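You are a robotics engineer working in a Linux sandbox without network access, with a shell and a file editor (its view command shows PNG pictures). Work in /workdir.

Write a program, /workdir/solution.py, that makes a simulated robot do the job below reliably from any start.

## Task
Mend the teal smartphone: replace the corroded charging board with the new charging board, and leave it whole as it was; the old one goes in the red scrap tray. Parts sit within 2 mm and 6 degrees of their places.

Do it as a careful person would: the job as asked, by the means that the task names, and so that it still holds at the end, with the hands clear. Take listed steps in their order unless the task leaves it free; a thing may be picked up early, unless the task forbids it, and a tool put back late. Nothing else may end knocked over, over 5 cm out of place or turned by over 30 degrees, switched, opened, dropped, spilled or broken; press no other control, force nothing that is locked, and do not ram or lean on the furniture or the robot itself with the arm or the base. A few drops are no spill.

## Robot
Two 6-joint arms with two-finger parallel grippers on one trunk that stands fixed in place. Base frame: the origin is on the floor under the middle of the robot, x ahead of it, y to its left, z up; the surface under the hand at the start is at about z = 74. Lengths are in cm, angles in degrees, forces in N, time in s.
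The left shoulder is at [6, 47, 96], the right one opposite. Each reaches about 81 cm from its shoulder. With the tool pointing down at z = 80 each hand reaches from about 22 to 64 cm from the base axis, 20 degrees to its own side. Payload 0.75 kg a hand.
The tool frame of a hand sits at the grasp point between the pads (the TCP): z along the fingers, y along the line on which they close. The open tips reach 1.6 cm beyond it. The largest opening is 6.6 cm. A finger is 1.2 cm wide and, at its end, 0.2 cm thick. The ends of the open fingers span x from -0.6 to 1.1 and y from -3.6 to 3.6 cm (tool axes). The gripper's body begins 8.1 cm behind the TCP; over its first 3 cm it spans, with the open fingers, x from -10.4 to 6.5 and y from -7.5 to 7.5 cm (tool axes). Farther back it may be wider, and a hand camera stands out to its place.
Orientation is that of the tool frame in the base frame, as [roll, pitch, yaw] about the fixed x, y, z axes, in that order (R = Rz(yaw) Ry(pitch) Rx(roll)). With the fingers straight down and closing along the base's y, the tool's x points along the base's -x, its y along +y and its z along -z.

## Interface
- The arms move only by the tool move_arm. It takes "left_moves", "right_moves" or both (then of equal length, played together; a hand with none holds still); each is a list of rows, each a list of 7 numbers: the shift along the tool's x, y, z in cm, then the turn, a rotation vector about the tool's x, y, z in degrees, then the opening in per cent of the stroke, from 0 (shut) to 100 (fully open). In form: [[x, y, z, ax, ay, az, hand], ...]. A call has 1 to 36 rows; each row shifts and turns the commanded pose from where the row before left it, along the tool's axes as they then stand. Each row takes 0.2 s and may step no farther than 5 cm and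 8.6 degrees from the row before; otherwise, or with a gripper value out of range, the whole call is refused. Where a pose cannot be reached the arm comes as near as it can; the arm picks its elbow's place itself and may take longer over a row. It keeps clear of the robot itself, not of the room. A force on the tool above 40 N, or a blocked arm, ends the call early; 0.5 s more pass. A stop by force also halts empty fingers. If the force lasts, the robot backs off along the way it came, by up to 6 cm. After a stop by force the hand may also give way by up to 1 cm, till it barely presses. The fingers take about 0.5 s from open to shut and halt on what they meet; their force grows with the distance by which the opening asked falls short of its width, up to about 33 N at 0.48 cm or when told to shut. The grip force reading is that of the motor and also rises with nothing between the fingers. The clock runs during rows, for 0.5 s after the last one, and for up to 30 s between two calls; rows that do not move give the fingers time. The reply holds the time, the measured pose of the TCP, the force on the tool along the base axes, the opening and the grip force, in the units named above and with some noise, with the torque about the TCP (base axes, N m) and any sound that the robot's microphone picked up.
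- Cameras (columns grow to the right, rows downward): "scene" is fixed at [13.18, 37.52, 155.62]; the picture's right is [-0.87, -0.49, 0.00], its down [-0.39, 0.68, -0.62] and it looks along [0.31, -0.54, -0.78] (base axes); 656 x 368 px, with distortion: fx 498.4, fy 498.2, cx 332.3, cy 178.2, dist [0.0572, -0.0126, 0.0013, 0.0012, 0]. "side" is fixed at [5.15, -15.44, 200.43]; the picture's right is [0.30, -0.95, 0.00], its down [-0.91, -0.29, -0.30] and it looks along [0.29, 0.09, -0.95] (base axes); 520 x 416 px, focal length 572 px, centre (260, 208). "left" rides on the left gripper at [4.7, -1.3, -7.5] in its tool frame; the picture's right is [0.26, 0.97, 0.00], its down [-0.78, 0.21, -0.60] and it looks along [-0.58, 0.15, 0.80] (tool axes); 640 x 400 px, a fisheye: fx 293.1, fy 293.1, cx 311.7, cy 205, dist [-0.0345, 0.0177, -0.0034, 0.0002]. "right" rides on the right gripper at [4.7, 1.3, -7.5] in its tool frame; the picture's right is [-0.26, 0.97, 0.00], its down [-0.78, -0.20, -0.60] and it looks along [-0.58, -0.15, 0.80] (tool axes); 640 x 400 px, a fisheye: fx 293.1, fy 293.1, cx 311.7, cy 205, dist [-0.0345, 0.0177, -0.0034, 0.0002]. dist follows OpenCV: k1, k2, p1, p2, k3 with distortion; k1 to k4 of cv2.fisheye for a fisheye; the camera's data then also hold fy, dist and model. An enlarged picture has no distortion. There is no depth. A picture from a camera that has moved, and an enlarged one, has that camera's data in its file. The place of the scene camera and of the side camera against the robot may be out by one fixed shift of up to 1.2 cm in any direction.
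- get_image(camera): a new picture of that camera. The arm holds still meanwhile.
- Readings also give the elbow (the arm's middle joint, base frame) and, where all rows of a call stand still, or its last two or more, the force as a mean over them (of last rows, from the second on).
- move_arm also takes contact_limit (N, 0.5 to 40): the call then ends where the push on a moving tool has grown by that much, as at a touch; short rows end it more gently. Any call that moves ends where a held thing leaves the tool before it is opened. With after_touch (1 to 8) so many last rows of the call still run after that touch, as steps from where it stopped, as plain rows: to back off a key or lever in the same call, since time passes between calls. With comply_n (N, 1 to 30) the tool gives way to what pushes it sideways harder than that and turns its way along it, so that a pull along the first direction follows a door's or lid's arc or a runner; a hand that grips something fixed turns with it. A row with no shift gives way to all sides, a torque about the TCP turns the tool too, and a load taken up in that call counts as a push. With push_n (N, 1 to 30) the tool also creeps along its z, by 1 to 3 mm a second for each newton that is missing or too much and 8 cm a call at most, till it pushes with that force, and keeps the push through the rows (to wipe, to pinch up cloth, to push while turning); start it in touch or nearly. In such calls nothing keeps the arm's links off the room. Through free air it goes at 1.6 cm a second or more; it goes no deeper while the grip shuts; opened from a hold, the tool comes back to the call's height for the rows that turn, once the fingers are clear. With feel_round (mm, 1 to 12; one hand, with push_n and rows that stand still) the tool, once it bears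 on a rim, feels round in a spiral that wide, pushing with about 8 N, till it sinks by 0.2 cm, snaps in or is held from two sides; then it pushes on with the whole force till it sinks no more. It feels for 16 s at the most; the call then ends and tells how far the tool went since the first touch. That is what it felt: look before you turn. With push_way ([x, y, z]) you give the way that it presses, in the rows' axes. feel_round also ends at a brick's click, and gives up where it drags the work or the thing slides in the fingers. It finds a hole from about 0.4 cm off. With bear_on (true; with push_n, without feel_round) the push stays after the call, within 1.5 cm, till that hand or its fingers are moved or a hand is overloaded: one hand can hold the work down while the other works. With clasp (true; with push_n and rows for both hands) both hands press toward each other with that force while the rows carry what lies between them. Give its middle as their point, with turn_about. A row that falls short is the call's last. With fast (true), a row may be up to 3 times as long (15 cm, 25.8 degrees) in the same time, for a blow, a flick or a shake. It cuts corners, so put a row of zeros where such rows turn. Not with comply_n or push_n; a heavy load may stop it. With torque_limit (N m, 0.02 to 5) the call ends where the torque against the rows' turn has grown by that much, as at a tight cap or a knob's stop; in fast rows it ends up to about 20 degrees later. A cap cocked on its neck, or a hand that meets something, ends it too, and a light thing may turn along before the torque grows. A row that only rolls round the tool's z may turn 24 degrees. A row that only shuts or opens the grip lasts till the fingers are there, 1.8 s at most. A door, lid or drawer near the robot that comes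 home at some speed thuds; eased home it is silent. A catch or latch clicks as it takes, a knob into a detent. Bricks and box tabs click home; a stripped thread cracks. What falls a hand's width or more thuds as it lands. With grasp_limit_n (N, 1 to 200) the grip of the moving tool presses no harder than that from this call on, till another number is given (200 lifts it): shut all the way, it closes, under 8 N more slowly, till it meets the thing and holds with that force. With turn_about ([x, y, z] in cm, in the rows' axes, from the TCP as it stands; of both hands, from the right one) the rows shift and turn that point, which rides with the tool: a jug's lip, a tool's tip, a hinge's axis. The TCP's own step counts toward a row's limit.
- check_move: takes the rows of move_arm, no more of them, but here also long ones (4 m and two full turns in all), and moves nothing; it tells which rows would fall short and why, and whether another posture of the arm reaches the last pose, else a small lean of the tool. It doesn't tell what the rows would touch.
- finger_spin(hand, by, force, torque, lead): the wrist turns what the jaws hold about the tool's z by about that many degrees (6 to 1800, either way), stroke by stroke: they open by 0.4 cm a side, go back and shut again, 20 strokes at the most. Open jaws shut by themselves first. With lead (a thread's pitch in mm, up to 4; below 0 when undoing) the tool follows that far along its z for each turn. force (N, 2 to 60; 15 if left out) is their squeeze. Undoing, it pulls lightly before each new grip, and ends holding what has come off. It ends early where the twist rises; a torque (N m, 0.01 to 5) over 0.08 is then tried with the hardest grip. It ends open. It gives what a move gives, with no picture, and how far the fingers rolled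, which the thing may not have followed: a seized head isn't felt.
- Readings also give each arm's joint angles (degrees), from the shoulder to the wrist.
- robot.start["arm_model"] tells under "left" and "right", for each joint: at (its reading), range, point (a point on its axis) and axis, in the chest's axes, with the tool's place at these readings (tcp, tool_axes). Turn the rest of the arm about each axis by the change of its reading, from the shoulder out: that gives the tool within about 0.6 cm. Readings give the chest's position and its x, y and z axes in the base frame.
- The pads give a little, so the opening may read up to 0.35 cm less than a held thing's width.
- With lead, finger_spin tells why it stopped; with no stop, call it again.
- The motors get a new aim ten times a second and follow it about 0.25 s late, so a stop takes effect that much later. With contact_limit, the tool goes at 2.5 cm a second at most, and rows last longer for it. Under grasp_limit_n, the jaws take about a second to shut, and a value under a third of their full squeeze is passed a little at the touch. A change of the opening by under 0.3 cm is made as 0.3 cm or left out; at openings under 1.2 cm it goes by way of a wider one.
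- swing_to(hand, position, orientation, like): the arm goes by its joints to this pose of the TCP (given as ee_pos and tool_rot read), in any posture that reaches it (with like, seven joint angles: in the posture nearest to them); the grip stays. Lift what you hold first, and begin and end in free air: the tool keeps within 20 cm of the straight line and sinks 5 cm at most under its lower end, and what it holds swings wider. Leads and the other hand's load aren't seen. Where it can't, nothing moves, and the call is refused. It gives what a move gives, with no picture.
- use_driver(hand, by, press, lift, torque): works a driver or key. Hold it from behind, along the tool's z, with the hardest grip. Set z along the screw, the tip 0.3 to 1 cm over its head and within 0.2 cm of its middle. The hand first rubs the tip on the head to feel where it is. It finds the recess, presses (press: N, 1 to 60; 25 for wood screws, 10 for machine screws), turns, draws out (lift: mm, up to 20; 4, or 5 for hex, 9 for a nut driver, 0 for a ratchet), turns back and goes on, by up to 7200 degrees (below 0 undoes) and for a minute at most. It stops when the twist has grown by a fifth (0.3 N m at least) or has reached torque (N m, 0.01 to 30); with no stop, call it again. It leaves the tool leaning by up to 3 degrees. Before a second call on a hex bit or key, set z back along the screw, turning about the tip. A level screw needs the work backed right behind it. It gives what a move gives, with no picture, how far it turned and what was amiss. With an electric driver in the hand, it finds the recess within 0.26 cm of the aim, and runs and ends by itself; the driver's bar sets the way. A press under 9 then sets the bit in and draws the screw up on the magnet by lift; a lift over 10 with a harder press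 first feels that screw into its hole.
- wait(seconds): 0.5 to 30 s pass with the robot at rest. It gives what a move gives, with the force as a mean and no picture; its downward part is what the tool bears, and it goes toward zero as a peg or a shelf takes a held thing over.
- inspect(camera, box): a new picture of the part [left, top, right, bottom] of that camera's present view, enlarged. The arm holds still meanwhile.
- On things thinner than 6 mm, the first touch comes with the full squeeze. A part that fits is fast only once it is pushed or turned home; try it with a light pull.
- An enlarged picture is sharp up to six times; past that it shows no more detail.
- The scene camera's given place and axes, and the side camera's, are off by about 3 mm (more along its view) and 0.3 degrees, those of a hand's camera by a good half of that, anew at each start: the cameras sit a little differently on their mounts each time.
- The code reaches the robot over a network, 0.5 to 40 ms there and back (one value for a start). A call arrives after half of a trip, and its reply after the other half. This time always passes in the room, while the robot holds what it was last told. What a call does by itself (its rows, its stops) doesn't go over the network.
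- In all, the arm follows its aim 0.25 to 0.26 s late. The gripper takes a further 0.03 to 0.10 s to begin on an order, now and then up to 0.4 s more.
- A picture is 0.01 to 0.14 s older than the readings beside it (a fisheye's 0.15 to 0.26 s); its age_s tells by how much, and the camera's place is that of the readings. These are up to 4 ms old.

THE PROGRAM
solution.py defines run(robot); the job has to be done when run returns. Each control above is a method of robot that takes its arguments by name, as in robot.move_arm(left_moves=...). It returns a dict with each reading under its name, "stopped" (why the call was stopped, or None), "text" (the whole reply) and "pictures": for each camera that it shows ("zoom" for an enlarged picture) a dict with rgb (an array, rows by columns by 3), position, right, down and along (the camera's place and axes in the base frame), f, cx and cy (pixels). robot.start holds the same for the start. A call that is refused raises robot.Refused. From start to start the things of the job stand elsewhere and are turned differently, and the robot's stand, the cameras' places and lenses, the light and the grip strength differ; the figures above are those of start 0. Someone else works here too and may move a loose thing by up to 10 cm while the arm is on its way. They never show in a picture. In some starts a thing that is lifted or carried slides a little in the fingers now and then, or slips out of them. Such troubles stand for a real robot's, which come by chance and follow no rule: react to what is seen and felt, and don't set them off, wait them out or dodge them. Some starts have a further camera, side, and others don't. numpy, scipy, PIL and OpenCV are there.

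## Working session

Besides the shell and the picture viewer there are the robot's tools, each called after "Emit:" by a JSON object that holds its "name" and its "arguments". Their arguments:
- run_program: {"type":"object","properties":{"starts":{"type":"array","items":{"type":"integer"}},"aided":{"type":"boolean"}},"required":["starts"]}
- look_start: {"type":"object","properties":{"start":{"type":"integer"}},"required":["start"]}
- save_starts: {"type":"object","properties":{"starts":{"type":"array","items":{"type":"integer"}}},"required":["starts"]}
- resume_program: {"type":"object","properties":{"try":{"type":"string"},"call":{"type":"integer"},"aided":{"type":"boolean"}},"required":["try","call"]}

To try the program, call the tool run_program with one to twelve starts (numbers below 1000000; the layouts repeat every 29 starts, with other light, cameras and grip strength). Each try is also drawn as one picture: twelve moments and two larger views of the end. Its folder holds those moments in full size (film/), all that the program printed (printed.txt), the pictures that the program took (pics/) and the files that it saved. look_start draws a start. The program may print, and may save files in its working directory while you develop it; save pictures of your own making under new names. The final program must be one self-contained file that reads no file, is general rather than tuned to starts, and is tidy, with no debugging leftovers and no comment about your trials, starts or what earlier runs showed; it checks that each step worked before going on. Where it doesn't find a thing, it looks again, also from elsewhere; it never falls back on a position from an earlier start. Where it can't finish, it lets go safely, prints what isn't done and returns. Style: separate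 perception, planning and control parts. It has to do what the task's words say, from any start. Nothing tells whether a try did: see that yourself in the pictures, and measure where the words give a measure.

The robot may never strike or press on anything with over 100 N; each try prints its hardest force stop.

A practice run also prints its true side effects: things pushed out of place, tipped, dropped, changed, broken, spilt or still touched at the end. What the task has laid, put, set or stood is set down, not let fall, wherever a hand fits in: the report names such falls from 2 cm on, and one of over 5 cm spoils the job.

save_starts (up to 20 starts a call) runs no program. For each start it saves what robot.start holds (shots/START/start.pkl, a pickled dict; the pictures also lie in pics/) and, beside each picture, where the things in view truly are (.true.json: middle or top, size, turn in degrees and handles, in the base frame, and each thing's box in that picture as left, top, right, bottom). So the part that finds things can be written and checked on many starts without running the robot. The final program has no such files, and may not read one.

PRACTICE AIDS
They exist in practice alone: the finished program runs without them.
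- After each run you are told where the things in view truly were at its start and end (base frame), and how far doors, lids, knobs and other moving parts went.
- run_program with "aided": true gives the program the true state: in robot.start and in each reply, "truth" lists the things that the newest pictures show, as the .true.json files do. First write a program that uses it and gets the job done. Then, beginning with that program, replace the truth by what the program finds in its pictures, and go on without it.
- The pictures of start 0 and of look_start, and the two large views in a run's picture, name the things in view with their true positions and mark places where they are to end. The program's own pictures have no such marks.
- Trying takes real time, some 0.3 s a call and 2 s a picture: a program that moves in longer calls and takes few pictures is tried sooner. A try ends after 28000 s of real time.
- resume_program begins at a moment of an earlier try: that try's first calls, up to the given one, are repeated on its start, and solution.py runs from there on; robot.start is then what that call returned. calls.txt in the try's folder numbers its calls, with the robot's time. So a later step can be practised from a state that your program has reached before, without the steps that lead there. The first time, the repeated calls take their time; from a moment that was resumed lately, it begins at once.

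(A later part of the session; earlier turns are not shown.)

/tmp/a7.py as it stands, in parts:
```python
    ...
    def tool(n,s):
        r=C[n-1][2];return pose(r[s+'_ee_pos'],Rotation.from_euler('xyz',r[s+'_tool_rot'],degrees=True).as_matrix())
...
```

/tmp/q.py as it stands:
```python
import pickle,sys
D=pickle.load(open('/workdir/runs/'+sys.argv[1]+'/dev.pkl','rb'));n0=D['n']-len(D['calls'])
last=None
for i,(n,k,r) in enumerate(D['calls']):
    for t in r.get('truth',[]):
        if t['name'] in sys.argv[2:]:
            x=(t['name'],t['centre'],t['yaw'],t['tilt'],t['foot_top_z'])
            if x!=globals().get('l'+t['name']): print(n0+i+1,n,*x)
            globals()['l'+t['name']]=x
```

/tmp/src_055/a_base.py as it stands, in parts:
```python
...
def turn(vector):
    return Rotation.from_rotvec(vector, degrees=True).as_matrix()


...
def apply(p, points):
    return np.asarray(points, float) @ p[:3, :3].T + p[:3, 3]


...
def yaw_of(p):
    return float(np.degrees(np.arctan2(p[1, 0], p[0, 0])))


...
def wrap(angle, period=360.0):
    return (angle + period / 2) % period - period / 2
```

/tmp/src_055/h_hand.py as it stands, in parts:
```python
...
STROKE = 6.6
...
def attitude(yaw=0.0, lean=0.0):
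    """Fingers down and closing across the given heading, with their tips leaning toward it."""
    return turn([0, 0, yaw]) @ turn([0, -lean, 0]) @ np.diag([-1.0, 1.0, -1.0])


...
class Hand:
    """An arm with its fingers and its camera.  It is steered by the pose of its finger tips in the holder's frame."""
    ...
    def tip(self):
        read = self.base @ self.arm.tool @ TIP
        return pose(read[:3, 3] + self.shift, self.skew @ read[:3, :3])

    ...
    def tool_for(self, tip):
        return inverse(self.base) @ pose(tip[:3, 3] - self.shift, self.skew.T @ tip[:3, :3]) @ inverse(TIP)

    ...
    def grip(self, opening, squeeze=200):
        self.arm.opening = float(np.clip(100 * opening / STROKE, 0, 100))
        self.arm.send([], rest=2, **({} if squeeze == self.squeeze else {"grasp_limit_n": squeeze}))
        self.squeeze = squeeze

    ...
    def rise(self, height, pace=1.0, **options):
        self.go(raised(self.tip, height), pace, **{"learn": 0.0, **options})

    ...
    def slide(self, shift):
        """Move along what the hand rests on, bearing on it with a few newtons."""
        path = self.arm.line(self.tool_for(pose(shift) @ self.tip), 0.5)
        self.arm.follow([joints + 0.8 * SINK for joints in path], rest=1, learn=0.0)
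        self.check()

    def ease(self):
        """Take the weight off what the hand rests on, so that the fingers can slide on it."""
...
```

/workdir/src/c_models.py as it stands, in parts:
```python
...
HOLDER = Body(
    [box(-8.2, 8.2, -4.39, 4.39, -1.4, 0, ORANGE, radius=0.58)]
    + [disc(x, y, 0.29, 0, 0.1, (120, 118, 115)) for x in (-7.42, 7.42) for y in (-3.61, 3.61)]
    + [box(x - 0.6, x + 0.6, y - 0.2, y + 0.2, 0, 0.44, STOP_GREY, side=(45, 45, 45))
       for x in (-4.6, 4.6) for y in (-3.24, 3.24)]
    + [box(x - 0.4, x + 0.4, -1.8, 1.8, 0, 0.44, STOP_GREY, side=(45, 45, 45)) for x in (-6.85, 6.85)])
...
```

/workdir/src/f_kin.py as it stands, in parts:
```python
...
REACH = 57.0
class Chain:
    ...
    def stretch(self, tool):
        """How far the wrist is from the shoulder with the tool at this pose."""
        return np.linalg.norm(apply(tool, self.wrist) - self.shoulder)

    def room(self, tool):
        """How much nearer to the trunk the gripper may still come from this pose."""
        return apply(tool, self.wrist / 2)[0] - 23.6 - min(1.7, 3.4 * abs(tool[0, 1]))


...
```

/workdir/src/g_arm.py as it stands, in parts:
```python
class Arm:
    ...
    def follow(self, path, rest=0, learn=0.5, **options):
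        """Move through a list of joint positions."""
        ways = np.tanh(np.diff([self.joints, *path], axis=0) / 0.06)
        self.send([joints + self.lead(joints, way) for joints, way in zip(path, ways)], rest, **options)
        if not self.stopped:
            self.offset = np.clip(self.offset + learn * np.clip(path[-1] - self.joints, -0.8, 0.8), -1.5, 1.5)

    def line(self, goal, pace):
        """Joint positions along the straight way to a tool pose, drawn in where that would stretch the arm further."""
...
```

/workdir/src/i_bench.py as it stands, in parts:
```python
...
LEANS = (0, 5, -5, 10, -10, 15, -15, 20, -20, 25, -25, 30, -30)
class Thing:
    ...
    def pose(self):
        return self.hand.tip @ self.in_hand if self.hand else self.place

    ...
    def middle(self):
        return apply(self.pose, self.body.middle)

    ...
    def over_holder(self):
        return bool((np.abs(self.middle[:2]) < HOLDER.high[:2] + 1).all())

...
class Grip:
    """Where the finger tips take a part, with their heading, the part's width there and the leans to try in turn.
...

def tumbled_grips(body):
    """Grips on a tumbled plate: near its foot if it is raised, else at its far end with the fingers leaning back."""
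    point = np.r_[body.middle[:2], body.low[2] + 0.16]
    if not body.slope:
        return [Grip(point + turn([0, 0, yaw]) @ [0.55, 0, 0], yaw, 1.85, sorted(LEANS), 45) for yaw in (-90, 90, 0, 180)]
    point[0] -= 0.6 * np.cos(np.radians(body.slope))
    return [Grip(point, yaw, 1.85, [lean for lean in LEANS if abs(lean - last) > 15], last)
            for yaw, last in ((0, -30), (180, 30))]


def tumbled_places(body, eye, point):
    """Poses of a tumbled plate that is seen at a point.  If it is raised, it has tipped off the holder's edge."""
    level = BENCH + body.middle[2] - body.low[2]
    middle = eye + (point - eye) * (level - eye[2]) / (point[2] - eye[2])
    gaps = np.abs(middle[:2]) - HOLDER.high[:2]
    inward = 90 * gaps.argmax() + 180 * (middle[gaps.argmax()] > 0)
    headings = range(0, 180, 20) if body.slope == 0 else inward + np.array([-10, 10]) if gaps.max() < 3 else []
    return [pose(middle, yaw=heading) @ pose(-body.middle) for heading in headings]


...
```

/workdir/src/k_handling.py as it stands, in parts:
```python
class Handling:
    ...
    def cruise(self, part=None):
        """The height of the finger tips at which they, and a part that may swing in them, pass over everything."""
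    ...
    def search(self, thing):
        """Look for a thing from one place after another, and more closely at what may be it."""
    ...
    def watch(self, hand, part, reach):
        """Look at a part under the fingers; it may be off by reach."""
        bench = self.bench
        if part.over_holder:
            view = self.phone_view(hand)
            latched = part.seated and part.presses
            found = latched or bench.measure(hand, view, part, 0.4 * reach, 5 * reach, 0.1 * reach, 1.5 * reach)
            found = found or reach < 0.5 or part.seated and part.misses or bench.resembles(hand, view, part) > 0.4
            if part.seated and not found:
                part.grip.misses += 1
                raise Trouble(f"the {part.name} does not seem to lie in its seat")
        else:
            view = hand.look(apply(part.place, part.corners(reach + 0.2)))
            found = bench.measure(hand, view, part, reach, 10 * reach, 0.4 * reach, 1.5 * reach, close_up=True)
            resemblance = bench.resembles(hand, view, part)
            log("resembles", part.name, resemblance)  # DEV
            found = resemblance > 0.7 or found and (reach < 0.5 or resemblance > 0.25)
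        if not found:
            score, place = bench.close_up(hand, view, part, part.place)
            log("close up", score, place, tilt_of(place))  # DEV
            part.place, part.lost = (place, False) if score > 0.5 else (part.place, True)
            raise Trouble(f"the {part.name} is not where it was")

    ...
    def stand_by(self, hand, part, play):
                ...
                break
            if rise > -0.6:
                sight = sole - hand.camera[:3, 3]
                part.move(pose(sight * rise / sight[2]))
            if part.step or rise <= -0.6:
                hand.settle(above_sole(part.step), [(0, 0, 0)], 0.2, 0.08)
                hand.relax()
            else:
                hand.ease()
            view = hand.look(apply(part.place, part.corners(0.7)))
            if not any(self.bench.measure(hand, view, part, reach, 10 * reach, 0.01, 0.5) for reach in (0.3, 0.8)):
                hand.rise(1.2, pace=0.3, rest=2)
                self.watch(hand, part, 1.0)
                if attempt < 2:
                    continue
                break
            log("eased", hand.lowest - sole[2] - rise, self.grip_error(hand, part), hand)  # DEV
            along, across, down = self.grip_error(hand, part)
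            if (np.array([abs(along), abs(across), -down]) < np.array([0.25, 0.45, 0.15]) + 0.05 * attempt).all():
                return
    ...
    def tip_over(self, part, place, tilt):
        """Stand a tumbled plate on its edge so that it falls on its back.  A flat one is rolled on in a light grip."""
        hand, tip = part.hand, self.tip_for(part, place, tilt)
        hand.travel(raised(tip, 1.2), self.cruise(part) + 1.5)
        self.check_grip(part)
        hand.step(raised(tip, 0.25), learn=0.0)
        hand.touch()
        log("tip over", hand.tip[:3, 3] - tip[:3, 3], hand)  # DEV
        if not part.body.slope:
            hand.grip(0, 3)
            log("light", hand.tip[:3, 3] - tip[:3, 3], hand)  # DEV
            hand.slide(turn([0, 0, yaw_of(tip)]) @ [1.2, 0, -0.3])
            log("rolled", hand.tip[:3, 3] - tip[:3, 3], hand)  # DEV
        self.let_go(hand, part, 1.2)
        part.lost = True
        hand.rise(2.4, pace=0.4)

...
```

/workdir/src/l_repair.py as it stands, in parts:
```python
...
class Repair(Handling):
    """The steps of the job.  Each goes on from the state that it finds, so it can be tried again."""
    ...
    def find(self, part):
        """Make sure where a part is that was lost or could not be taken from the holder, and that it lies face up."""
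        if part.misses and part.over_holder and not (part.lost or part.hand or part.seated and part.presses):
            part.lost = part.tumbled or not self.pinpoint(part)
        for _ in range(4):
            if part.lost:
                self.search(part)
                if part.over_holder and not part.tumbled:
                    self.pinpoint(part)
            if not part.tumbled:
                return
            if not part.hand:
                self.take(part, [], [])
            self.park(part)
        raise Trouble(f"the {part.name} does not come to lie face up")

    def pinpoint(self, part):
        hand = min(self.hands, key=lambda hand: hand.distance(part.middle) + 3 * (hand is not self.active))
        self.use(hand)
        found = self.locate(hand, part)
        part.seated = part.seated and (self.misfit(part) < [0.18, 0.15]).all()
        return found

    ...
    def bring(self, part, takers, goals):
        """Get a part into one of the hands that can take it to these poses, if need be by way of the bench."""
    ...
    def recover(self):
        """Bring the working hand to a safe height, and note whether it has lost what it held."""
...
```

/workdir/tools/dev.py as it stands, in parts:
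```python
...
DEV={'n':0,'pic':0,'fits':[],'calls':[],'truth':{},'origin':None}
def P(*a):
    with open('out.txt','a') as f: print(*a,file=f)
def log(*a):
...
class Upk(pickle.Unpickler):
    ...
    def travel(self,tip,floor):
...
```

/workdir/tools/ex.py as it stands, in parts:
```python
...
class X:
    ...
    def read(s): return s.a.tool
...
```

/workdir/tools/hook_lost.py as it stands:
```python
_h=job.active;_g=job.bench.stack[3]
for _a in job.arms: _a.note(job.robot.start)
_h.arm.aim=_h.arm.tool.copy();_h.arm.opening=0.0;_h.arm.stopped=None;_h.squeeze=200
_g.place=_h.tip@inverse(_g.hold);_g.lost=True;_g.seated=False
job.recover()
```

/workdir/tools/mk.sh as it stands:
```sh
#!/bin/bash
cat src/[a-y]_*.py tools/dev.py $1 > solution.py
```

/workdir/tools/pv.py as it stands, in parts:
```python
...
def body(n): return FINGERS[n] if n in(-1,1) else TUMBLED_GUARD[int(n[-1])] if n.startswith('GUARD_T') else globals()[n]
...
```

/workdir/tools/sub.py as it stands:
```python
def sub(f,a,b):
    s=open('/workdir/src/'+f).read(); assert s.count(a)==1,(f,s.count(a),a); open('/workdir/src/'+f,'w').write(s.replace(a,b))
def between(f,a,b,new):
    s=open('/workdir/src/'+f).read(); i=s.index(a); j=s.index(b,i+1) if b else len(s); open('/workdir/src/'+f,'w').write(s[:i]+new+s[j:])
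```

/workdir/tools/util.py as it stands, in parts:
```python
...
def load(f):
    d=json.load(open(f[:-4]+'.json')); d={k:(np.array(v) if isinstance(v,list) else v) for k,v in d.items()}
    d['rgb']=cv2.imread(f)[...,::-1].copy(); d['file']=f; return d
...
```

```bash
cd /workdir; python3 - <<'EOF'
import pickle
R=pickle.load(open('/workdir/runs/060_start2073/room.pkl','rb'))
for k in (1,17,70,81): print(R[k][:3],R[k][3][:600],'\n')
EOF
```

```text
(-8, 0, 0) left hand would fall short: row 1, 2, 3, 4, 5, 6, 7, 8, 9, 10, 11, 12, 13, 14, 15, 16, 17, 18, 19, 20, 32, 33, 34, 35, 36 (row 1: joint 2 at its end (1 is at the shoulder); short by 0.7 cm and 5.0 degrees; no clear posture reaches the last pose from here; it does with the tool turned by [-21.0, 21.0, -1.0] degrees about the base axes) 

(-8, 180, 0) left hand would fall short: row 1, 2, 3, 4, 5, 6, 7, 8, 9, 10, 11, 12, 13, 14, 15, 16, 17, 18, 19, 20, 21, 22, 23, 24, 25, 26, 27, 28, 29, 30, 31, 32, 33, 34, 35, 36 (row 1: joint 2 at its end (1 is at the shoulder); short by 0.9 cm and 0.0 degrees; no clear posture reaches the last pose from here; it does with the tool turned by [-11.0, 11.0, 0.0] degrees about the base axes) 

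(20, 45, 30) left hand would fall short: row 27, 28, 29, 30, 31, 32, 33, 34, 35, 36 (row 27: the arm would meet the robot's body; short by 0.9 cm and 0.0 degrees; no clear posture reaches the last pose from here) 

(20, 180, 0) left hand would fall short: row 2, 3, 4, 5, 6, 7, 8, 9, 10, 11, 12, 13, 14, 15, 16, 17, 18, 19, 20, 21, 22, 23, 24, 25, 26, 27, 28, 29, 30, 31, 32, 33, 34, 35, 36 (row 2: joint 6 at its end (1 is at the shoulder); short by 0.1 cm and 37.0 degrees; no clear posture reaches the last pose from here; it does with the tool turned by [-11.0, 11.0, 0.0] degrees about the base axes) 
```

```bash
cd /workdir; python3 - <<'EOF'
import pickle,re
R=pickle.load(open('/workdir/runs/060_start2073/room.pkl','rb'))
T={}
for y,yaw,lean,x,L in R:
    m=re.search(r'short: row ([\d, ]+)\(row \d+: ([^;]*)',x)
    if not m: T[y,yaw,lean]='  ok ';continue
    rows=[int(v) for v in m.group(1).split(',')];k=36
    while k in rows: k-=1
    T[y,yaw,lean]=f"{L[k][0]:5.1f}" if 3<=k<36 and 'body' in m.group(2) else ' (%s)'%m.group(2)[6] if k<3 or k==36 else f"{L[k][0]:4.1f}?"
for y in(-8,6,20,30):
    print('y',y)
    for lean in(-30,0,30,45): print(f'  lean {lean:4}',' '.join(T[y,yaw,lean].rjust(6) for yaw in(0,45,90,135,180,-135,-90,-45)))
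EOF
```

```text
y -8
  lean  -30    (2)  -1.0?  -0.8?    (2)    (2)    (2)    (2)    (2)
  lean    0  -1.3?  -2.3?  -3.0?    (2)    (2)  -3.1?  -1.6?  -3.0?
  lean   30  -1.8?    (2)    (2)    (2)    (2)  -1.0?  -0.8?  -2.8?
  lean   45  -3.9?    (2)    (2)    (2)    (2)  -0.3?  -0.8?  -2.8?
y 6
  lean  -30    (2)   -1.0   -0.8    (6)    (6)    0.2  -0.8?  -1.0?
  lean    0   -1.3   -2.3   -2.3    (6)    (6)   -2.3   -1.6   -3.0
  lean   30   -1.8   -2.8  -0.8?    (6)    (6)   -1.0   -0.8   -2.8
  lean   45   -0.9   -2.8  -0.8?    (6)    (6)   -0.3   -0.8  -2.8?
y 20
  lean  -30    ok    -1.0   -0.8   2.4?    (6)    0.2   -0.8   -1.0
  lean    0   -1.3   -2.3   -1.5   9.7?    (6)   -2.3   -1.6   -3.0
  lean   30   -1.8   -2.8   -0.8  16.2?    (6)   -1.0   -0.8   2.4?
  lean   45   -1.7   -2.8   -0.8  17.7?    (6)   -0.3   -0.8   4.7?
y 30
  lean  -30    ok    -1.0   -0.8    0.2    (6)    0.2   -0.8   -1.0
  lean    0   -1.3   -2.3   -0.8  -2.3?    (6)   -2.3   -1.6   -2.3
  lean   30   -1.8   -2.8   -0.8   5.7?    (6)   -1.0   -0.8  -2.8?
  lean   45  -0.9?   -2.8   -0.8   7.9?    (6)   -0.3  -0.1?   5.5?
```

```bash
cd /workdir; cat > /tmp/e.py <<'EOF'
exec(open('/workdir/tools/sub.py').read())
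sub('f_kin.py','''        return apply(tool, self.wrist / 2)[0] - 23.6 - min(1.7, 3.4 * abs(tool[0, 1]))''','''        bulk = np.interp(abs(wrap(yaw_of(tool) + 180)), [0, 30, 125, 160], [0, 1.7, 1.7, 5.5])
        return apply(tool, self.wrist / 2)[0] - 23.6 - bulk''')
EOF
python3 /tmp/e.py
echo '{"resume":"055_start2073/s3.pkl","stop":4,"hook":"hook_flip.py","variants":[[3,0,1.8,0.5,45],[3,1,1.8,0.5,45],[6,1,1.8,0.5,45],[6,0,1.8,0.5,45],[10,0,1.8,0.5,45],[3,0,1.8,0.5,45],[6,0,1.8,0.5,45],[3,1,1.8,0.5,45]]}' > dev.json; tools/mk.sh
```

```text
(no output)
```

Emit:
{"name": "resume_program", "arguments": {"try": "055_start2073", "call": 85, "aided": true}}

```text
start 2073: the program ran to its end; ended at 520 s after 334 calls; force stops 0; side effects: none; picture: runs/061_start2073/film.png
truly, at the start (base frame, cm): new charging board middle [38.0, 18.0, 75.3], turned -90.0 degrees; smartphone frame middle [43.8, 5.5, 76.0], turned -90.0 degrees; teal back cover middle [43.8, 5.5, 76.3], turned -90.0 degrees; scrap top [48.5, 19.5, 74.4], turned -90.0 degrees; red scrap tray middle [48.5, 19.5, 75.1], turned -90.0 degrees; display module middle [40.5, -21.2, 75.3], turned -90.0 degrees; round loudspeaker middle [51.0, -21.2, 75.4], turned -90.0 degrees
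truly, at the end (base frame, cm): new charging board middle [38.0, 18.0, 75.3], turned -90.0 degrees; white battery middle [42.9, 5.5, 76.0], turned -90.0 degrees; square loudspeaker middle [38.8, 7.1, 76.2], turned -90.0 degrees; charging coil middle [28.7, -3.7, 74.3], turned 0.0 degrees; smartphone frame middle [43.8, 5.5, 76.0], turned -90.0 degrees; amber link cable middle [42.8, 4.7, 75.9], turned -90.0 degrees; connector guard middle [36.5, 25.5, 74.2], turned -178.0 degrees; teal back cover middle [29.9, 14.6, 74.5], turned 0.0 degrees; corroded charging board middle [38.8, 5.5, 75.9], turned -90.0 degrees; scrap top [48.5, 19.5, 74.4], turned -90.0 degrees; red scrap tray middle [48.5, 19.5, 75.1], turned -90.0 degrees; rubber keypad middle [40.5, -38.0, 75.4], turned -90.0 degrees; white torch lamp middle [40.5, -32.0, 75.4], turned -90.0 degrees; earpiece capsule middle [40.5, -27.3, 75.3], turned -90.0 degrees; display module middle [40.5, -21.2, 75.3], turned -90.0 degrees; front housing middle [53.0, -38.0, 75.6], turned -90.0 degrees
```

```bash
cd /workdir; grep -E "variant|tilt |TROUBLE|grip |FAILED|Error|spot con|!!" runs/061_start2073/out.txt | cut -c1-130 | tail -70
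```

```text
98   !! ['heard: pop'] None
98 grip 0 0 0.6 [ 0.07 -0.02  0.06] | l tip [-5.02 -0.5   0.9 ] F [ 6. -8. -1.] gap 1.58 off [-1.5  0.4]
103 spot connector guard [-8.  20.  -1.2] 90.0 1
--- variant [3, 0, 1.8, 0.5, 45]
131 grip -30 0 1.4 [-0.    0.05  0.11] | l tip [-7.74 20.12 -1.12] F [ 4. -2. -0.] gap 1.58 off [-1.   0.2]
144 touch [-0.01  0.    0.  ] [-1. -2. 13.] 1.58 tilt 74 144
147 light [ 0.22 -0.29 -0.46] [-1. -0.  8.] 1.67 tilt 80 147
150 rolled [ 1.5  -0.63 -0.95] [10. -3. 10.] 1.67 tilt 108 150
154 end [ 1.57 -1.2   1.51] [  3.  -9. -11.] 3.08 tilt 180 154
--- variant [3, 1, 1.8, 0.5, 45]
167 grip -30 1 1.4 [-0.02 -0.07  0.11] | l tip [-8.44 20.48 -1.08] F [ 4. -2. -0.] gap 1.58 off [-1.1  0.3]
181 touch [-0.01 -0.   -0.01] [-11.   7.  15.] 1.58 tilt 108 181
185 light [ 0.01 -0.05  0.1 ] [-8.  2. -3.] 1.67 tilt 108 185
188 rolled [ 1.51 -0.08 -0.91] [-16.   6.   6.] 1.67 tilt 58 188
192 end [ 1.8  -0.26  1.68] [ 12.  -6. -10.] 3.08 tilt 0 192
--- variant [6, 1, 1.8, 0.5, 45]
207 grip -30 0 1.4 [ 0.06 -0.    0.09] | l tip [-7.99 20.11 -1.17] F [-2. -0.  0.] gap 1.58 off [-0.6  0.1]
221 touch [ 0.   -0.04 -0.01] [-2.  6. 14.] 1.58 tilt 73 221
225 light [-0.05  0.    0.08] [ 1. -2. -2.] 1.64 tilt 73 225
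228 rolled [ 1.77 -0.26 -0.82] [ 4. -4.  6.] 1.66 tilt 133 228
232 end [ 1.8  -0.49  1.59] [  4.  -8. -12.] 3.06 tilt 180 232
--- variant [6, 0, 1.8, 0.5, 45]
245 grip -30 1 1.4 [-0.02 -0.03  0.09] | l tip [-8.2  20.21 -1.1 ] F [ 5. -3.  0.] gap 1.58 off [-1.   0.1]
259 touch [-0.02 -0.02 -0.01] [-10.   6.  13.] 1.58 tilt 104 259
262 light [-0.19 -0.08 -0.26] [-4.  2.  8.] 1.66 tilt 110 262
265 rolled [ 1.34 -0.14 -1.01] [-19.   6.  10.] 1.66 tilt 66 265
269 end [ 1.76 -0.41  1.74] [16. -7. -9.] 3.04 tilt 0 269
--- variant [10, 0, 1.8, 0.5, 45]
282 grip -30 0 1.4 [-0.02 -0.06  0.12] | l tip [-7.77 20.07 -1.16] F [-0. -0. -1.] gap 1.58 off [-0.6 -0. ]
296 touch [-0.01 -0.    0.  ] [-2.  2. 14.] 1.58 tilt 76 296
299 light [-0.02 -0.11 -0.07] [-3.  4. 12.] 1.64 tilt 76 299
302 rolled [ 1.74 -0.36 -0.84] [ 5. -4.  6.] 1.66 tilt 132 302
306 end [ 1.85 -0.53  1.55] [  4.  -8. -12.] 3.04 tilt 180 306
--- variant [3, 0, 1.8, 0.5, 45]
319 grip -30 1 1.4 [-0.1   0.04  0.13] | l tip [-7.96 20.46 -1.14] F [ 5. -2. -0.] gap 1.57 off [-1.   0.3]
334 touch [-0.02 -0.   -0.01] [-9.  4. 15.] 1.57 tilt 107 334
337 light [-0.19  0.03 -0.46] [-2.  1.  7.] 1.67 tilt 116 337
340 rolled [ 0.97  0.03 -1.02] [-20.   6.  13.] 1.67 tilt 108 340
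344 end [ 1.25 -0.46  1.62] [ 14.  -6. -10.] 3.08 tilt 180 344
--- variant [6, 0, 1.8, 0.5, 45]
357 grip -30 0 1.4 [0.01 0.17 0.04] | l tip [-8.26 20.08 -1.05] F [-2.  0. -0.] gap 1.58 off [-0.7 -0. ]
371 touch [-0.02 -0.    0.  ] [-4.  4. 15.] 1.58 tilt 105 371
374 light [ 0.05 -0.17 -0.22] [-2.  2.  9.] 1.66 tilt 103 374
377 rolled [ 1.64 -0.49 -0.94] [ 6. -4.  7.] 1.66 tilt 56 377
381 end [ 1.66 -1.17  1.56] [  3.  -7. -12.] 3.06 tilt 0 381
--- variant [3, 1, 1.8, 0.5, 45]
394 grip -30 1 1.4 [ 0.02 -0.03  0.09] | l tip [-8.39 20.48 -1.1 ] F [-1.  2. -0.] gap 1.58 off [-1.   0.2]
408 touch [-0.03  0.   -0.01] [-2.  2. 12.] 1.58 tilt 75 408
412 light [ 0.   -0.01  0.03] [ 7. -3. -6.] 1.67 tilt 74 412
415 rolled [ 1.42 -0.04 -0.88] [-15.   6.   7.] 1.67 tilt 124 415
419 end [ 1.65 -0.12  1.75] [12. -4. -9.] 3.08 tilt 180 419
```

```bash
cd /workdir; cat > /tmp/e.py <<'EOF'
exec(open('/workdir/tools/sub.py').read())
sub('k_handling.py','''            hand.grip(0, 3)
            log("light", hand.tip[:3, 3] - tip[:3, 3], hand)  # DEV
            hand.slide(turn([0, 0, yaw_of(tip)]) @ [1.2, 0, -0.3])
''','''            hand.ease()
            hand.grip(0, 6)
            hand.slide(turn([0, 0, yaw_of(tip)]) @ [1.8, 0, -0.5])
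''')
EOF
python3 /tmp/e.py; echo '{"resume":"054_start2058/s3.pkl","stop":4,"hook":"hook_lost.py"}' > dev.json; tools/mk.sh; grep -n "left the tool" runs/054_start2058/out.txt runs/052_start2043/out.txt runs/041_start2007/out.txt | cut -c1-100; grep "   T " runs/054_start2058/out.txt | grep -o "guard [^|]*" | head; grep "   T " runs/052_start2043/out.txt | grep -o "guard [^|]*" | head
```

```text
runs/054_start2058/out.txt:50:105   !! ['stopped in row 8 (right hand): the held thing left the tool
runs/054_start2058/out.txt:51:105 TROUBLE the right arm stopped in row 8 (right hand): the held thin
runs/052_start2043/out.txt:47:92   !! ['stopped in row 5 (left hand): the held thing left the tool; 
runs/052_start2043/out.txt:48:92 TROUBLE the left arm stopped in row 5 (left hand): the held thing l
runs/041_start2007/out.txt:47:99   !! ['stopped in row 9 (left hand): the held thing left the tool; 
runs/041_start2007/out.txt:48:99 TROUBLE the left arm stopped in row 9 (left hand): the held thing l
guard -5,-0.5,1 y0 t0 z0.8 
guard -9.3,1.5,-0.6 y-2 t90 z-1.4
guard -5,-0.5,1 y0 t0 z0.8 
guard -6,5,-0.5 y-1 t52 z-1.4
```

Emit:
{"name": "resume_program", "arguments": {"try": "054_start2058", "call": 105, "aided": true}}

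```text
start 2058: the program ran to its end; ended at 208 s after 39 calls; force stops 0; side effects: none; picture: runs/062_start2058/film.png
truly, at the start (base frame, cm): new charging board middle [38.0, 8.0, 75.3], turned -90.0 degrees; smartphone frame middle [43.8, -4.5, 76.0], turned -90.0 degrees; teal back cover middle [43.8, -4.5, 76.3], turned -90.0 degrees; scrap top [49.6, 5.0, 74.4], turned -179.0 degrees; display module middle [40.5, -31.2, 75.3], turned -90.0 degrees; red scrap tray middle [49.6, 5.0, 75.1], turned -179.0 degrees; earpiece capsule middle [40.5, -37.3, 75.3], turned -90.0 degrees
truly, at the end (base frame, cm): new charging board middle [38.0, 8.0, 75.3], turned -90.0 degrees; white battery middle [42.9, -4.5, 76.0], turned -90.0 degrees; square loudspeaker middle [38.8, -2.9, 76.2], turned -90.0 degrees; charging coil middle [30.2, 3.8, 74.3], turned 0.0 degrees; smartphone frame middle [43.8, -4.5, 76.0], turned -90.0 degrees; amber link cable middle [42.8, -5.3, 75.9], turned -90.0 degrees; connector guard middle [25.1, -8.1, 74.2], turned -91.0 degrees; teal back cover middle [29.2, -12.4, 74.5], turned 0.0 degrees; corroded charging board middle [38.8, -4.5, 75.9], turned -90.0 degrees; scrap top [49.6, 5.0, 74.4], turned -179.0 degrees; red scrap tray middle [49.6, 5.0, 75.1], turned -179.0 degrees; display module middle [40.5, -31.2, 75.3], turned -90.0 degrees; earpiece capsule middle [40.5, -37.3, 75.3], turned -90.0 degrees; round loudspeaker middle [51.0, -31.2, 75.4], turned -90.0 degrees; white torch lamp middle [40.5, -42.0, 75.4], turned -90.0 degrees; grey chassis middle [53.0, -39.0, 75.7], turned -90.0 degrees
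```

```bash
cd /workdir; cut -c1-200 runs/062_start2058/out.txt | sed 's/   T .*guard/   T guard/' | tail -60
```

```text
===== 3 take out the connector guard call 82 real 1 cpu 1
88 search connector guard 0.37 [-8.92  1.43 -1.2 ] None 0.37 [-9.23  1.41 -1.18] -0.62 0.18
88 search connector guard 0.37 [-8.92  1.43 -1.2 ] 90 0.72 [-9.25  1.47 -0.56] 1.17 0.17
88 search connector guard 0.37 [-8.92  1.43 -1.2 ] 90 0.34 [-9.33  1.64 -0.41] -4.75 1.21
   T new -5.8,12.5,-0.1 y0 t0 z-0.3 | frame 0,0,0.6 y0 t0 z0.0 | cover -14.6,-7.9,-0.9 y90 t0 z-1.4 | tray 5.8,9.5,-0.3 y-89 t0 z-1.4 | battery -0.9,0,0.6 y0 t0 z0.4 | spk -5,1.6,0.8 y0 t0 z0.4 | coil
91 resembles connector guard 0.85
95 resembles connector guard 0.8
95 pick connector guard 1.94 [-0.06 -0.06 -1.96] | r tip [-9.15  1.46  0.64] F [-2. -4.  4.] gap 3.29 off [0.6 0.5]
97 touch 0.42 | r tip [-9.13  1.55 -1.06] F [ 8. 11. 14.] gap 3.22 off [1.7 0.3]
100 eased 0.0 [-0.23 -0.07  0.16] | r tip [-9.19  1.45 -1.06] F [ 7. 12. -6.] gap 3.29 off [-0.9 -0.2]
101 grip 0 0 1.4 [-0.23 -0.07  0.13] | r tip [-9.19  1.45 -1.03] F [ 7. 13.  0.] gap 1.87 off [-0.8 -0.2]
102 lift 0.45 [-0.09 -0.13  0.52]
103 lift 1.0 [-0.05 -0.03  1.08]
103 spot connector guard [-19.75  -3.5   -0.55] 0.0 2
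107 spot check connector guard 663 0 0
112 tip over [ 0.17 -0.11  0.53] | r tip [-19.36  -3.61  -0.85] F [ -8. -12.  13.] gap 1.87 off [ 1.9 -0.2]
120 search connector guard 0.8 [-18.64  -3.6   -1.2 ] None 1.13 [-18.65  -3.55  -1.2 ] -0.43 0.02
120 search connector guard 0.8 [-18.64  -3.6   -1.2 ] 53 0.6 [-18.77  -3.33  -0.59] -0.66 0.72
120 search connector guard 0.8 [-18.64  -3.6   -1.2 ] 53 0.47 [-18.71  -3.19  -0.51] 0.1 1.93
   T guard -18.7,-3.6,-1.2 y-1 t0 z-1.4
END call 120 real 88
```

```bash
cd /workdir; echo '{"resume":"052_start2043/s3.pkl","stop":4,"hook":"hook_lost.py"}' > dev.json
```

```text
(no output)
```

Emit:
{"name": "resume_program", "arguments": {"try": "052_start2043", "call": 92, "aided": true}}

```text
start 2043: the program ran to its end; ended at 221 s after 67 calls; force stops 1, the hardest at 41 N; side effects: none; picture: runs/063_start2043/film.png
truly, at the start (base frame, cm): new charging board middle [38.0, 13.0, 75.3], turned -90.0 degrees; smartphone frame middle [43.8, 0.5, 76.0], turned -90.0 degrees; teal back cover middle [43.8, 0.5, 76.3], turned -90.0 degrees; scrap top [28.0, 9.1, 74.4], turned 33.0 degrees; display module middle [40.5, -26.2, 75.3], turned -90.0 degrees; red scrap tray middle [28.0, 9.1, 75.1], turned 33.0 degrees; earpiece capsule middle [40.5, -32.3, 75.3], turned -90.0 degrees; round loudspeaker middle [51.0, -26.2, 75.4], turned -90.0 degrees; white torch lamp middle [40.5, -37.0, 75.4], turned -90.0 degrees; grey chassis middle [53.0, -34.0, 75.7], turned -90.0 degrees; rubber keypad middle [40.5, -43.0, 75.4], turned -90.0 degrees; smartphone leaflet middle [71.2, -6.0, 87.3], turned -84.0 degrees
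truly, at the end (base frame, cm): new charging board middle [38.0, 13.0, 75.3], turned -90.0 degrees; white battery middle [42.8, 0.4, 76.2], turned -93.0 degrees; square loudspeaker middle [38.8, 2.1, 76.2], turned -90.0 degrees; charging coil middle [50.5, 11.7, 74.3], turned -91.0 degrees; smartphone frame middle [43.8, 0.5, 76.0], turned -90.0 degrees; amber link cable middle [42.8, -0.3, 75.9], turned -90.0 degrees; connector guard middle [34.4, 21.1, 74.2], turned 89.0 degrees; teal back cover middle [28.7, -6.8, 74.5], turned -180.0 degrees; corroded charging board middle [38.8, 0.5, 75.9], turned -90.0 degrees; scrap top [28.0, 9.1, 74.4], turned 33.0 degrees; red scrap tray middle [28.0, 9.1, 75.1], turned 33.0 degrees; white torch lamp middle [40.5, -37.0, 75.4], turned -90.0 degrees; rubber keypad middle [40.5, -43.0, 75.4], turned -90.0 degrees; earpiece capsule middle [40.5, -32.3, 75.3], turned -90.0 degrees; display module middle [40.5, -26.2, 75.3], turned -90.0 degrees; grey chassis middle [53.0, -34.0, 75.7], turned -90.0 degrees
```

```bash
cd /workdir; cat runs/063_start2043/out.txt | sed 's/   T .*guard/   T guard/' | cut -c1-170 | tail -70
```

```text
===== 3 take out the connector guard call 75 real 1 cpu 1
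81 search connector guard 0.49 [-6.08  5.04 -0.48] 0 0.28 [-5.84  4.88 -1.2 ] 88.61 0.08
81 search connector guard 0.49 [-6.08  5.04 -0.48] 53 0.21 [-6.16  5.1  -0.62] -91.46 1.01
81 search connector guard 0.49 [-6.08  5.04 -0.48] 53 0.48 [-6.01  5.03 -0.51] -93.78 0.77
86 search connector guard 0.8 [-6.06  5.07 -0.48] 0 0.72 [-5.92  4.94 -1.2 ] 89.56 0.16
86 search connector guard 0.8 [-6.06  5.07 -0.48] 53 0.49 [-5.93  5.06 -0.6 ] -89.73 0.72
86 search connector guard 0.8 [-6.06  5.07 -0.48] 53 0.91 [-6.08  5.07 -0.46] -90.69 1.18
   T guard -6,5,-0.5 y-1 t52 z-1.4 | old -5,0,0.5 y0 t0 z0.3
93 pick connector guard 2.08 [-0.05  0.05 -2.03] | l tip [-6.01  5.36  0.8 ] F [-2.  2.  4.] gap 2.41 off [0.9 0.1]
98 pick connector guard 0.0 [-0.05  0.08 -0.18] | l tip [-5.99  5.3  -1.05] F [ 1. -1. 10.] gap 2.41 off [1.1 0.4]
103 pick connector guard 0.0 [-0.05  0.08 -0.17] | l tip [-5.99  5.31 -1.05] F [-1.  0. 10.] gap 2.41 off [1.3 0.5]
108 pick connector guard 0.0 [-0.04  0.08 -0.17] | l tip [-5.99  5.31 -1.05] F [-10.  13.  12.] gap 2.41 off [1.5 0.4]
113 pick connector guard 0.0 [-0.04  0.08 -0.17] | l tip [-5.99  5.32 -1.06] F [-4.  6. 12.] gap 2.41 off [1.8 0.5]
118 pick connector guard 0.0 [-0.04  0.08 -0.17] | l tip [-5.99  5.31 -1.06] F [-2.  4. 16.] gap 2.41 off [2.  0.5]
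119 relaxed [-0.04  0.08 -0.17]
120 grip 0 0 0.6 [0.08 0.07 0.04] | l tip [-5.99  5.43 -1.27] F [ 2. -2.  7.] gap 1.58 off [1.  0.4]
121 lift 0.45 [-0.12  0.11  0.02]
122 lift 1.0 [-0.36  0.34  0.02]
123 lift 2.0 [-0.42  0.42  0.81]
128 spot check connector guard 606 0 1591
133 tip over [-0.05 -0.12  0.52] | l tip [-9.3  19.19 -0.78] F [-7.  5. 18.] gap 1.58 off [2.1 0.2]
134   !! ['stopped in row 1 (left hand): the force on the tool passed its limit at 41 N (the readings are from after the stop); the commanded pose is now the measured one
141 search connector guard 0.67 [-9.7  20.41 -1.2 ] None 1.09 [-9.66 20.45 -1.23] 179.57 0.03
141 search connector guard 0.67 [-9.7  20.41 -1.2 ] 0 0.41 [-9.5  20.3  -1.21] 89.73 1.34
141 search connector guard 0.67 [-9.7  20.41 -1.2 ] 53 0.58 [-9.45 20.42 -0.61] -179.47 1.9
141 search connector guard 0.67 [-9.7  20.41 -1.2 ] 53 0.37 [-10.12  20.29  -0.47] 179.57 0.46
141 search connector guard 0.67 [-9.7  20.41 -1.2 ] 90 0.27 [-9.21 20.44 -0.54] 179.77 0.39
141 search connector guard 0.67 [-9.7  20.41 -1.2 ] 90 0.22 [-9.33 20.28 -0.39] 179.7 0.58
   T guard -9.4,20.6,-1.2 y179 t0 z-1.4
END call 141 real 152
```

```bash
cd /workdir; python3 /tmp/q.py 063_start2043 "white battery" | head; python3 /tmp/q.py 052_start2043 "white battery" | head -5; python3 /tmp/q.py 052_start2043 "connector guard" | head -5
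```

```text
79 get_image white battery [42.8, 0.4, 76.2] -93.0 6 [75.8, 76.7]
29 get_image white battery [42.9, 0.5, 76.0] -90.0 0 [75.8, 76.3]
88 move_arm white battery [42.8, 0.4, 76.2] -93.0 6 [75.8, 76.7]
29 get_image connector guard [38.8, 0.0, 76.4] -90.0 0 [76.2, 76.6]
87 move_arm connector guard [38.8, -0.1, 76.4] -90.0 0 [76.2, 76.6]
89 move_arm connector guard [38.8, -0.1, 76.8] -90.0 0 [76.6, 77.0]
90 move_arm connector guard [38.7, 0.0, 77.3] -90.0 0 [77.1, 77.5]
91 move_arm connector guard [38.7, 0.0, 77.8] -90.0 0 [77.6, 78.0]
```

```bash
cd /workdir; sed -n 39,47p runs/052_start2043/out.txt | cut -c1-170; cat > /tmp/bat.py <<'EOF'
import pickle,glob,re,numpy as np
n=0
for f in sorted(glob.glob('/workdir/runs/05[245]*/dev.pkl')+glob.glob('/workdir/runs/04[12]*/dev.pkl')+glob.glob('/workdir/runs/039*/dev.pkl')):
    D=pickle.load(open(f,'rb'));t=open(f.replace('dev.pkl','out.txt')).read();m=re.search(r'===== 5 .* call (\d+)',t);end=int(m.group(1)) if m else 10**6;n+=1
    for i,(k,a,r) in enumerate(D['calls'][:end]):
        b=[x for x in r.get('truth',[]) if x['name']=='white battery' and (x['tilt']>1 or abs(x['yaw']+90)>1)]
        if b: print(f.split('/')[3],i+1,b[0]['centre'],b[0]['yaw'],b[0]['tilt']);break
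print(n)
EOF
python3 /tmp/bat.py
```

```text
===== 3 take out the connector guard call 74 real 191 cpu 22
83 pick connector guard 0.73 [ 0.05 -0.08 -0.72] | l tip [-5.08 -0.57  1.69] F [ 1. -1.  2.] gap 2.27 off [-0.2  0.6]
86 pick connector guard 0.0 [ 0.01 -0.02 -0.02] | l tip [-5.01 -0.61  0.98] F [-1.  3.  6.] gap 2.27 off [0.5 0.5]
87 relaxed [ 0.   -0.03 -0.02]
88 grip 10 0 0.6 [ 0.01 -0.01 -0.03] | l tip [-5.01 -0.61  0.99] F [ 1. -3.  3.] gap 1.58 off [-0.3  0.4]
89   !! ['heard: pop'] None
89 lift 0.45 [ 0.01 -0.03  0.45]
90 lift 1.0 [-0.1   0.04  0.94]
92   !! ['stopped in row 5 (left hand): the held thing left the tool; the commanded pose is now the measured one'] stopped in row 5 (left hand): the held thing left the t
039_start164 57 [47.9, -9.6, 76.2] -90.0 3
039_start165 73 [52.9, -14.6, 76.2] -90.0 4
041_start2003 110 [42.8, 0.3, 76.2] -93.0 5
041_start2008 62 [42.9, -4.6, 76.1] -90.0 2
042_start2006 58 [47.9, -4.6, 76.2] -90.0 3
052_start2042 95 [47.8, 5.4, 76.2] -94.0 5
052_start2043 88 [42.8, 0.4, 76.2] -93.0 6
055_start2072 83 [42.8, 0.4, 76.2] -92.0 6
72
```

```bash
cd /workdir; cat > /tmp/e.py <<'EOF'
exec(open('/workdir/tools/sub.py').read())
sub('k_handling.py','''        if not part.body.slope:
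            hand.ease()
''','''        hand.ease()
        if not part.body.slope:
''')
sub('i_bench.py','''        return bool((np.abs(self.middle[:2]) < HOLDER.high[:2] + 1).all())''','''        return not self.tumbled and bool((np.abs(self.middle[:2]) < HOLDER.high[:2] + 1).all())''')
between('i_bench.py','def tumbled_grips(body):','def tumbled_places','''def tumbled_grips(body):
    """Grips on a tumbled plate: near its foot if it is raised, else at its far end with the fingers leaning back."""
    point = np.r_[body.middle[:2], body.low[2] + 0.16]
    if body.slope:
        point[0] -= 0.6 * np.cos(np.radians(body.slope))
        return [Grip(point, yaw, 1.85, sign * (10 + np.array(LEANS[:9])), -30 * sign) for yaw, sign in ((0, 1), (180, -1))]
    return [Grip(point + turn([0, 0, yaw]) @ [0.55, 0, 0], yaw, 1.85, sorted(LEANS), 45) for yaw in (-90, 90, 0, 180)]


''')
sub('i_bench.py','''sign * (10 + np.array(LEANS[:9])), -30 * sign) for yaw, sign in ((0, 1), (180, -1))]''','''way * (10 + np.array(LEANS[:9])), -30 * way) for yaw, way in ((0, 1), (180, -1))]''')
sub('l_repair.py','part.lost = part.tumbled or not self.pinpoint(part)','part.lost = not self.pinpoint(part)')
sub('l_repair.py','if part.over_holder and not part.tumbled:','if part.over_holder:')
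EOF
python3 /tmp/e.py; tools/mk.sh; grep -n "def easiest_lean" -A12 src/j_plan.py
```

```text
8:def easiest_lean(hand, tips, leans=LEANS):
9-    """The least lean with which a hand reaches all the poses tips(lean) at ease, and by how much it overreaches."""
10-    best = 0, np.inf
11-    for lean in leans:
12-        if best[1] <= np.interp(abs(lean), [15, 20, 25], [-0.7, 0.3, 2.0]):
13-            break
14-        excess = max((overreach(hand, tip) for tip in tips(lean)), default=-REACH)
15-        if excess < best[1] - 0.3:
16-            best = lean, excess
17-    return best
18-
19-
20-def lean_for(hand, grip, places, leans=LEANS):
```

Emit:
{"name": "resume_program", "arguments": {"try": "052_start2043", "call": 92, "aided": true}}

```text
start 2043: the program ran to its end; ended at 130 s after 8 calls; force stops 0; side effects: none; picture: runs/064_start2043/film.png
truly, at the start (base frame, cm): new charging board middle [38.0, 13.0, 75.3], turned -90.0 degrees; smartphone frame middle [43.8, 0.5, 76.0], turned -90.0 degrees; teal back cover middle [43.8, 0.5, 76.3], turned -90.0 degrees; scrap top [28.0, 9.1, 74.4], turned 33.0 degrees; display module middle [40.5, -26.2, 75.3], turned -90.0 degrees; red scrap tray middle [28.0, 9.1, 75.1], turned 33.0 degrees; earpiece capsule middle [40.5, -32.3, 75.3], turned -90.0 degrees; round loudspeaker middle [51.0, -26.2, 75.4], turned -90.0 degrees; white torch lamp middle [40.5, -37.0, 75.4], turned -90.0 degrees; grey chassis middle [53.0, -34.0, 75.7], turned -90.0 degrees; rubber keypad middle [40.5, -43.0, 75.4], turned -90.0 degrees; smartphone leaflet middle [71.2, -6.0, 87.3], turned -84.0 degrees
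truly, at the end (base frame, cm): new charging board middle [38.0, 13.0, 75.3], turned -90.0 degrees; white battery middle [42.8, 0.4, 76.2], turned -93.0 degrees; square loudspeaker middle [38.8, 2.1, 76.2], turned -90.0 degrees; charging coil middle [50.5, 11.7, 74.3], turned -91.0 degrees; smartphone frame middle [43.8, 0.5, 76.0], turned -90.0 degrees; amber link cable middle [42.8, -0.3, 75.9], turned -90.0 degrees; connector guard middle [36.7, 20.2, 74.2], turned -9.0 degrees; teal back cover middle [28.7, -6.8, 74.5], turned -180.0 degrees; corroded charging board middle [38.8, 0.5, 75.9], turned -90.0 degrees; scrap top [28.0, 9.1, 74.4], turned 33.0 degrees; red scrap tray middle [28.0, 9.1, 75.1], turned 33.0 degrees; white torch lamp middle [40.5, -37.0, 75.4], turned -90.0 degrees; rubber keypad middle [40.5, -43.0, 75.4], turned -90.0 degrees; earpiece capsule middle [40.5, -32.3, 75.3], turned -90.0 degrees; display module middle [40.5, -26.2, 75.3], turned -90.0 degrees; grey chassis middle [53.0, -34.0, 75.7], turned -90.0 degrees
```

```bash
cd /workdir; cat runs/064_start2043/out.txt | sed 's/   T .*guard/   T guard/' | cut -c1-150 | tail -40
```

```text
===== 3 take out the connector guard call 76 real 2 cpu 1
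82 search connector guard 0.7 [-7.16 19.15 -1.2 ] None 1.08 [-7.32 19.22 -1.2 ] 80.5 0.09
82 search connector guard 0.7 [-7.16 19.15 -1.2 ] 0 0.49 [-7.31 19.14 -1.24] 80.78 0.3
   T guard -7.1,19.7,-1.2 y81 t0 z-1.4 | cover -15.1,-7.3,-0.9 y-90 t0 z-1.4 | old -5,0,0.5 y0 t0 z0.3 | tray -15.8,8.6,-0.3 y123 t0 z-1.4
END call 82 real 24
```

```bash
cd /workdir; cat > tools/hook_tumble.py <<'EOF'
import json
_cfg=json.load(open('/workdir/dev.json'));_G=Hand.travel.__globals__;_G['TRIES']=_cfg.get('tries',4)
_rng=np.random.default_rng(int(abs(job.robot.start['left_ee_pos'][0]*1000+job.robot.start['right_ee_pos'][1]*77))+_cfg.get('seed',0))
_NAME={'connector guard':'connector guard','loudspeaker':'square loudspeaker'}
def _truth(part):
    c,t=DEV['truth'][_NAME[part.name]];return np.array(t['centre'])-DEV['origin'],t['yaw']+90,t['tilt'],c
def _drop(self,part):
    hand,B=part.hand,self.bench
    for _ in range(300):
        k,s=[(0,-1),(0,-1),(1,1),(1,-1)][_rng.integers(4)];p=np.array([_rng.uniform(-8,0),_rng.uniform(-4,4),0])
        p[k]=s*(HOLDER.high[k]+_rng.uniform(-0.15,0.45))
        tip=pose([*p[:2],0],yaw=_rng.uniform(-12,12)+90*_rng.integers(-1,2)*(_rng.random()<.3))@pose(-part.middle*[1,1,0],np.eye(3))@hand.tip
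        if _rng.random()<0.25: tip=pose(np.r_[_rng.uniform(-17,-10),_rng.uniform(-12,16),0],attitude(90*_rng.integers(-1,2)+_rng.uniform(-20,20),_rng.uniform(35,50)))
        tip[2,3]=self.cruise(part)+_rng.uniform(0,0.8)
        if hand.stretch(tip)<REACH: break
    hand.rise(max(0,tip[2,3]-hand.tip[2,3]));path=hand.arm.line(hand.tool_for(tip),2.0)
    if len(path)>1: hand.arm.follow(path[:-1],learn=0.0)
    hand.arm.opening=min(100.,100*(part.grip.width+0.5)/STROKE);hand.arm.follow(path[-1:],learn=0.0,rest=2);hand.grip(0,hand.squeeze)
    self.recover()
_att=Repair.attempt
def attempt(self,step,*a):
    part=a[0] if a else None
    if part is None or part.name!=_cfg.get('part','connector guard'): return _att(self,step,*a)
    for cycle in range(_cfg.get('cycles',6)):
        try: _att(self,lambda:self.bring(part,self.hands,[]))
        except Trouble as t: P('CYCLE no pick',t);return
        _drop(self,part);self.robot.get_image(camera=self.active.side);first=_truth(part);n=DEV['n']
        if first[3]==n and first[2]<4 and first[0][2]<-0.8:
            part.place=pose(first[0],yaw=first[1])@pose(-part.body.middle);part.lost=False;P('CYCLE skip');continue
        try: _att(self,step,*a);out='done'
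        except Trouble as t: out='GAVE UP';self.recover()
        last=_truth(part)
        P('CYCLE',out,'from',first[0].round(1),first[1:3],'fresh' if first[3]==n else 'stale','to',last[0].round(1),last[1:3],'err',(part.middle-last[0]).round(1),'calls',n,DEV['n']-n)
        if out!='done' or last[2]>30: return
Repair.attempt=attempt
EOF
echo '{"stop":4,"hook":"hook_tumble.py","cycles":7}' > dev.json; tools/mk.sh
```

```text
(no output)
```

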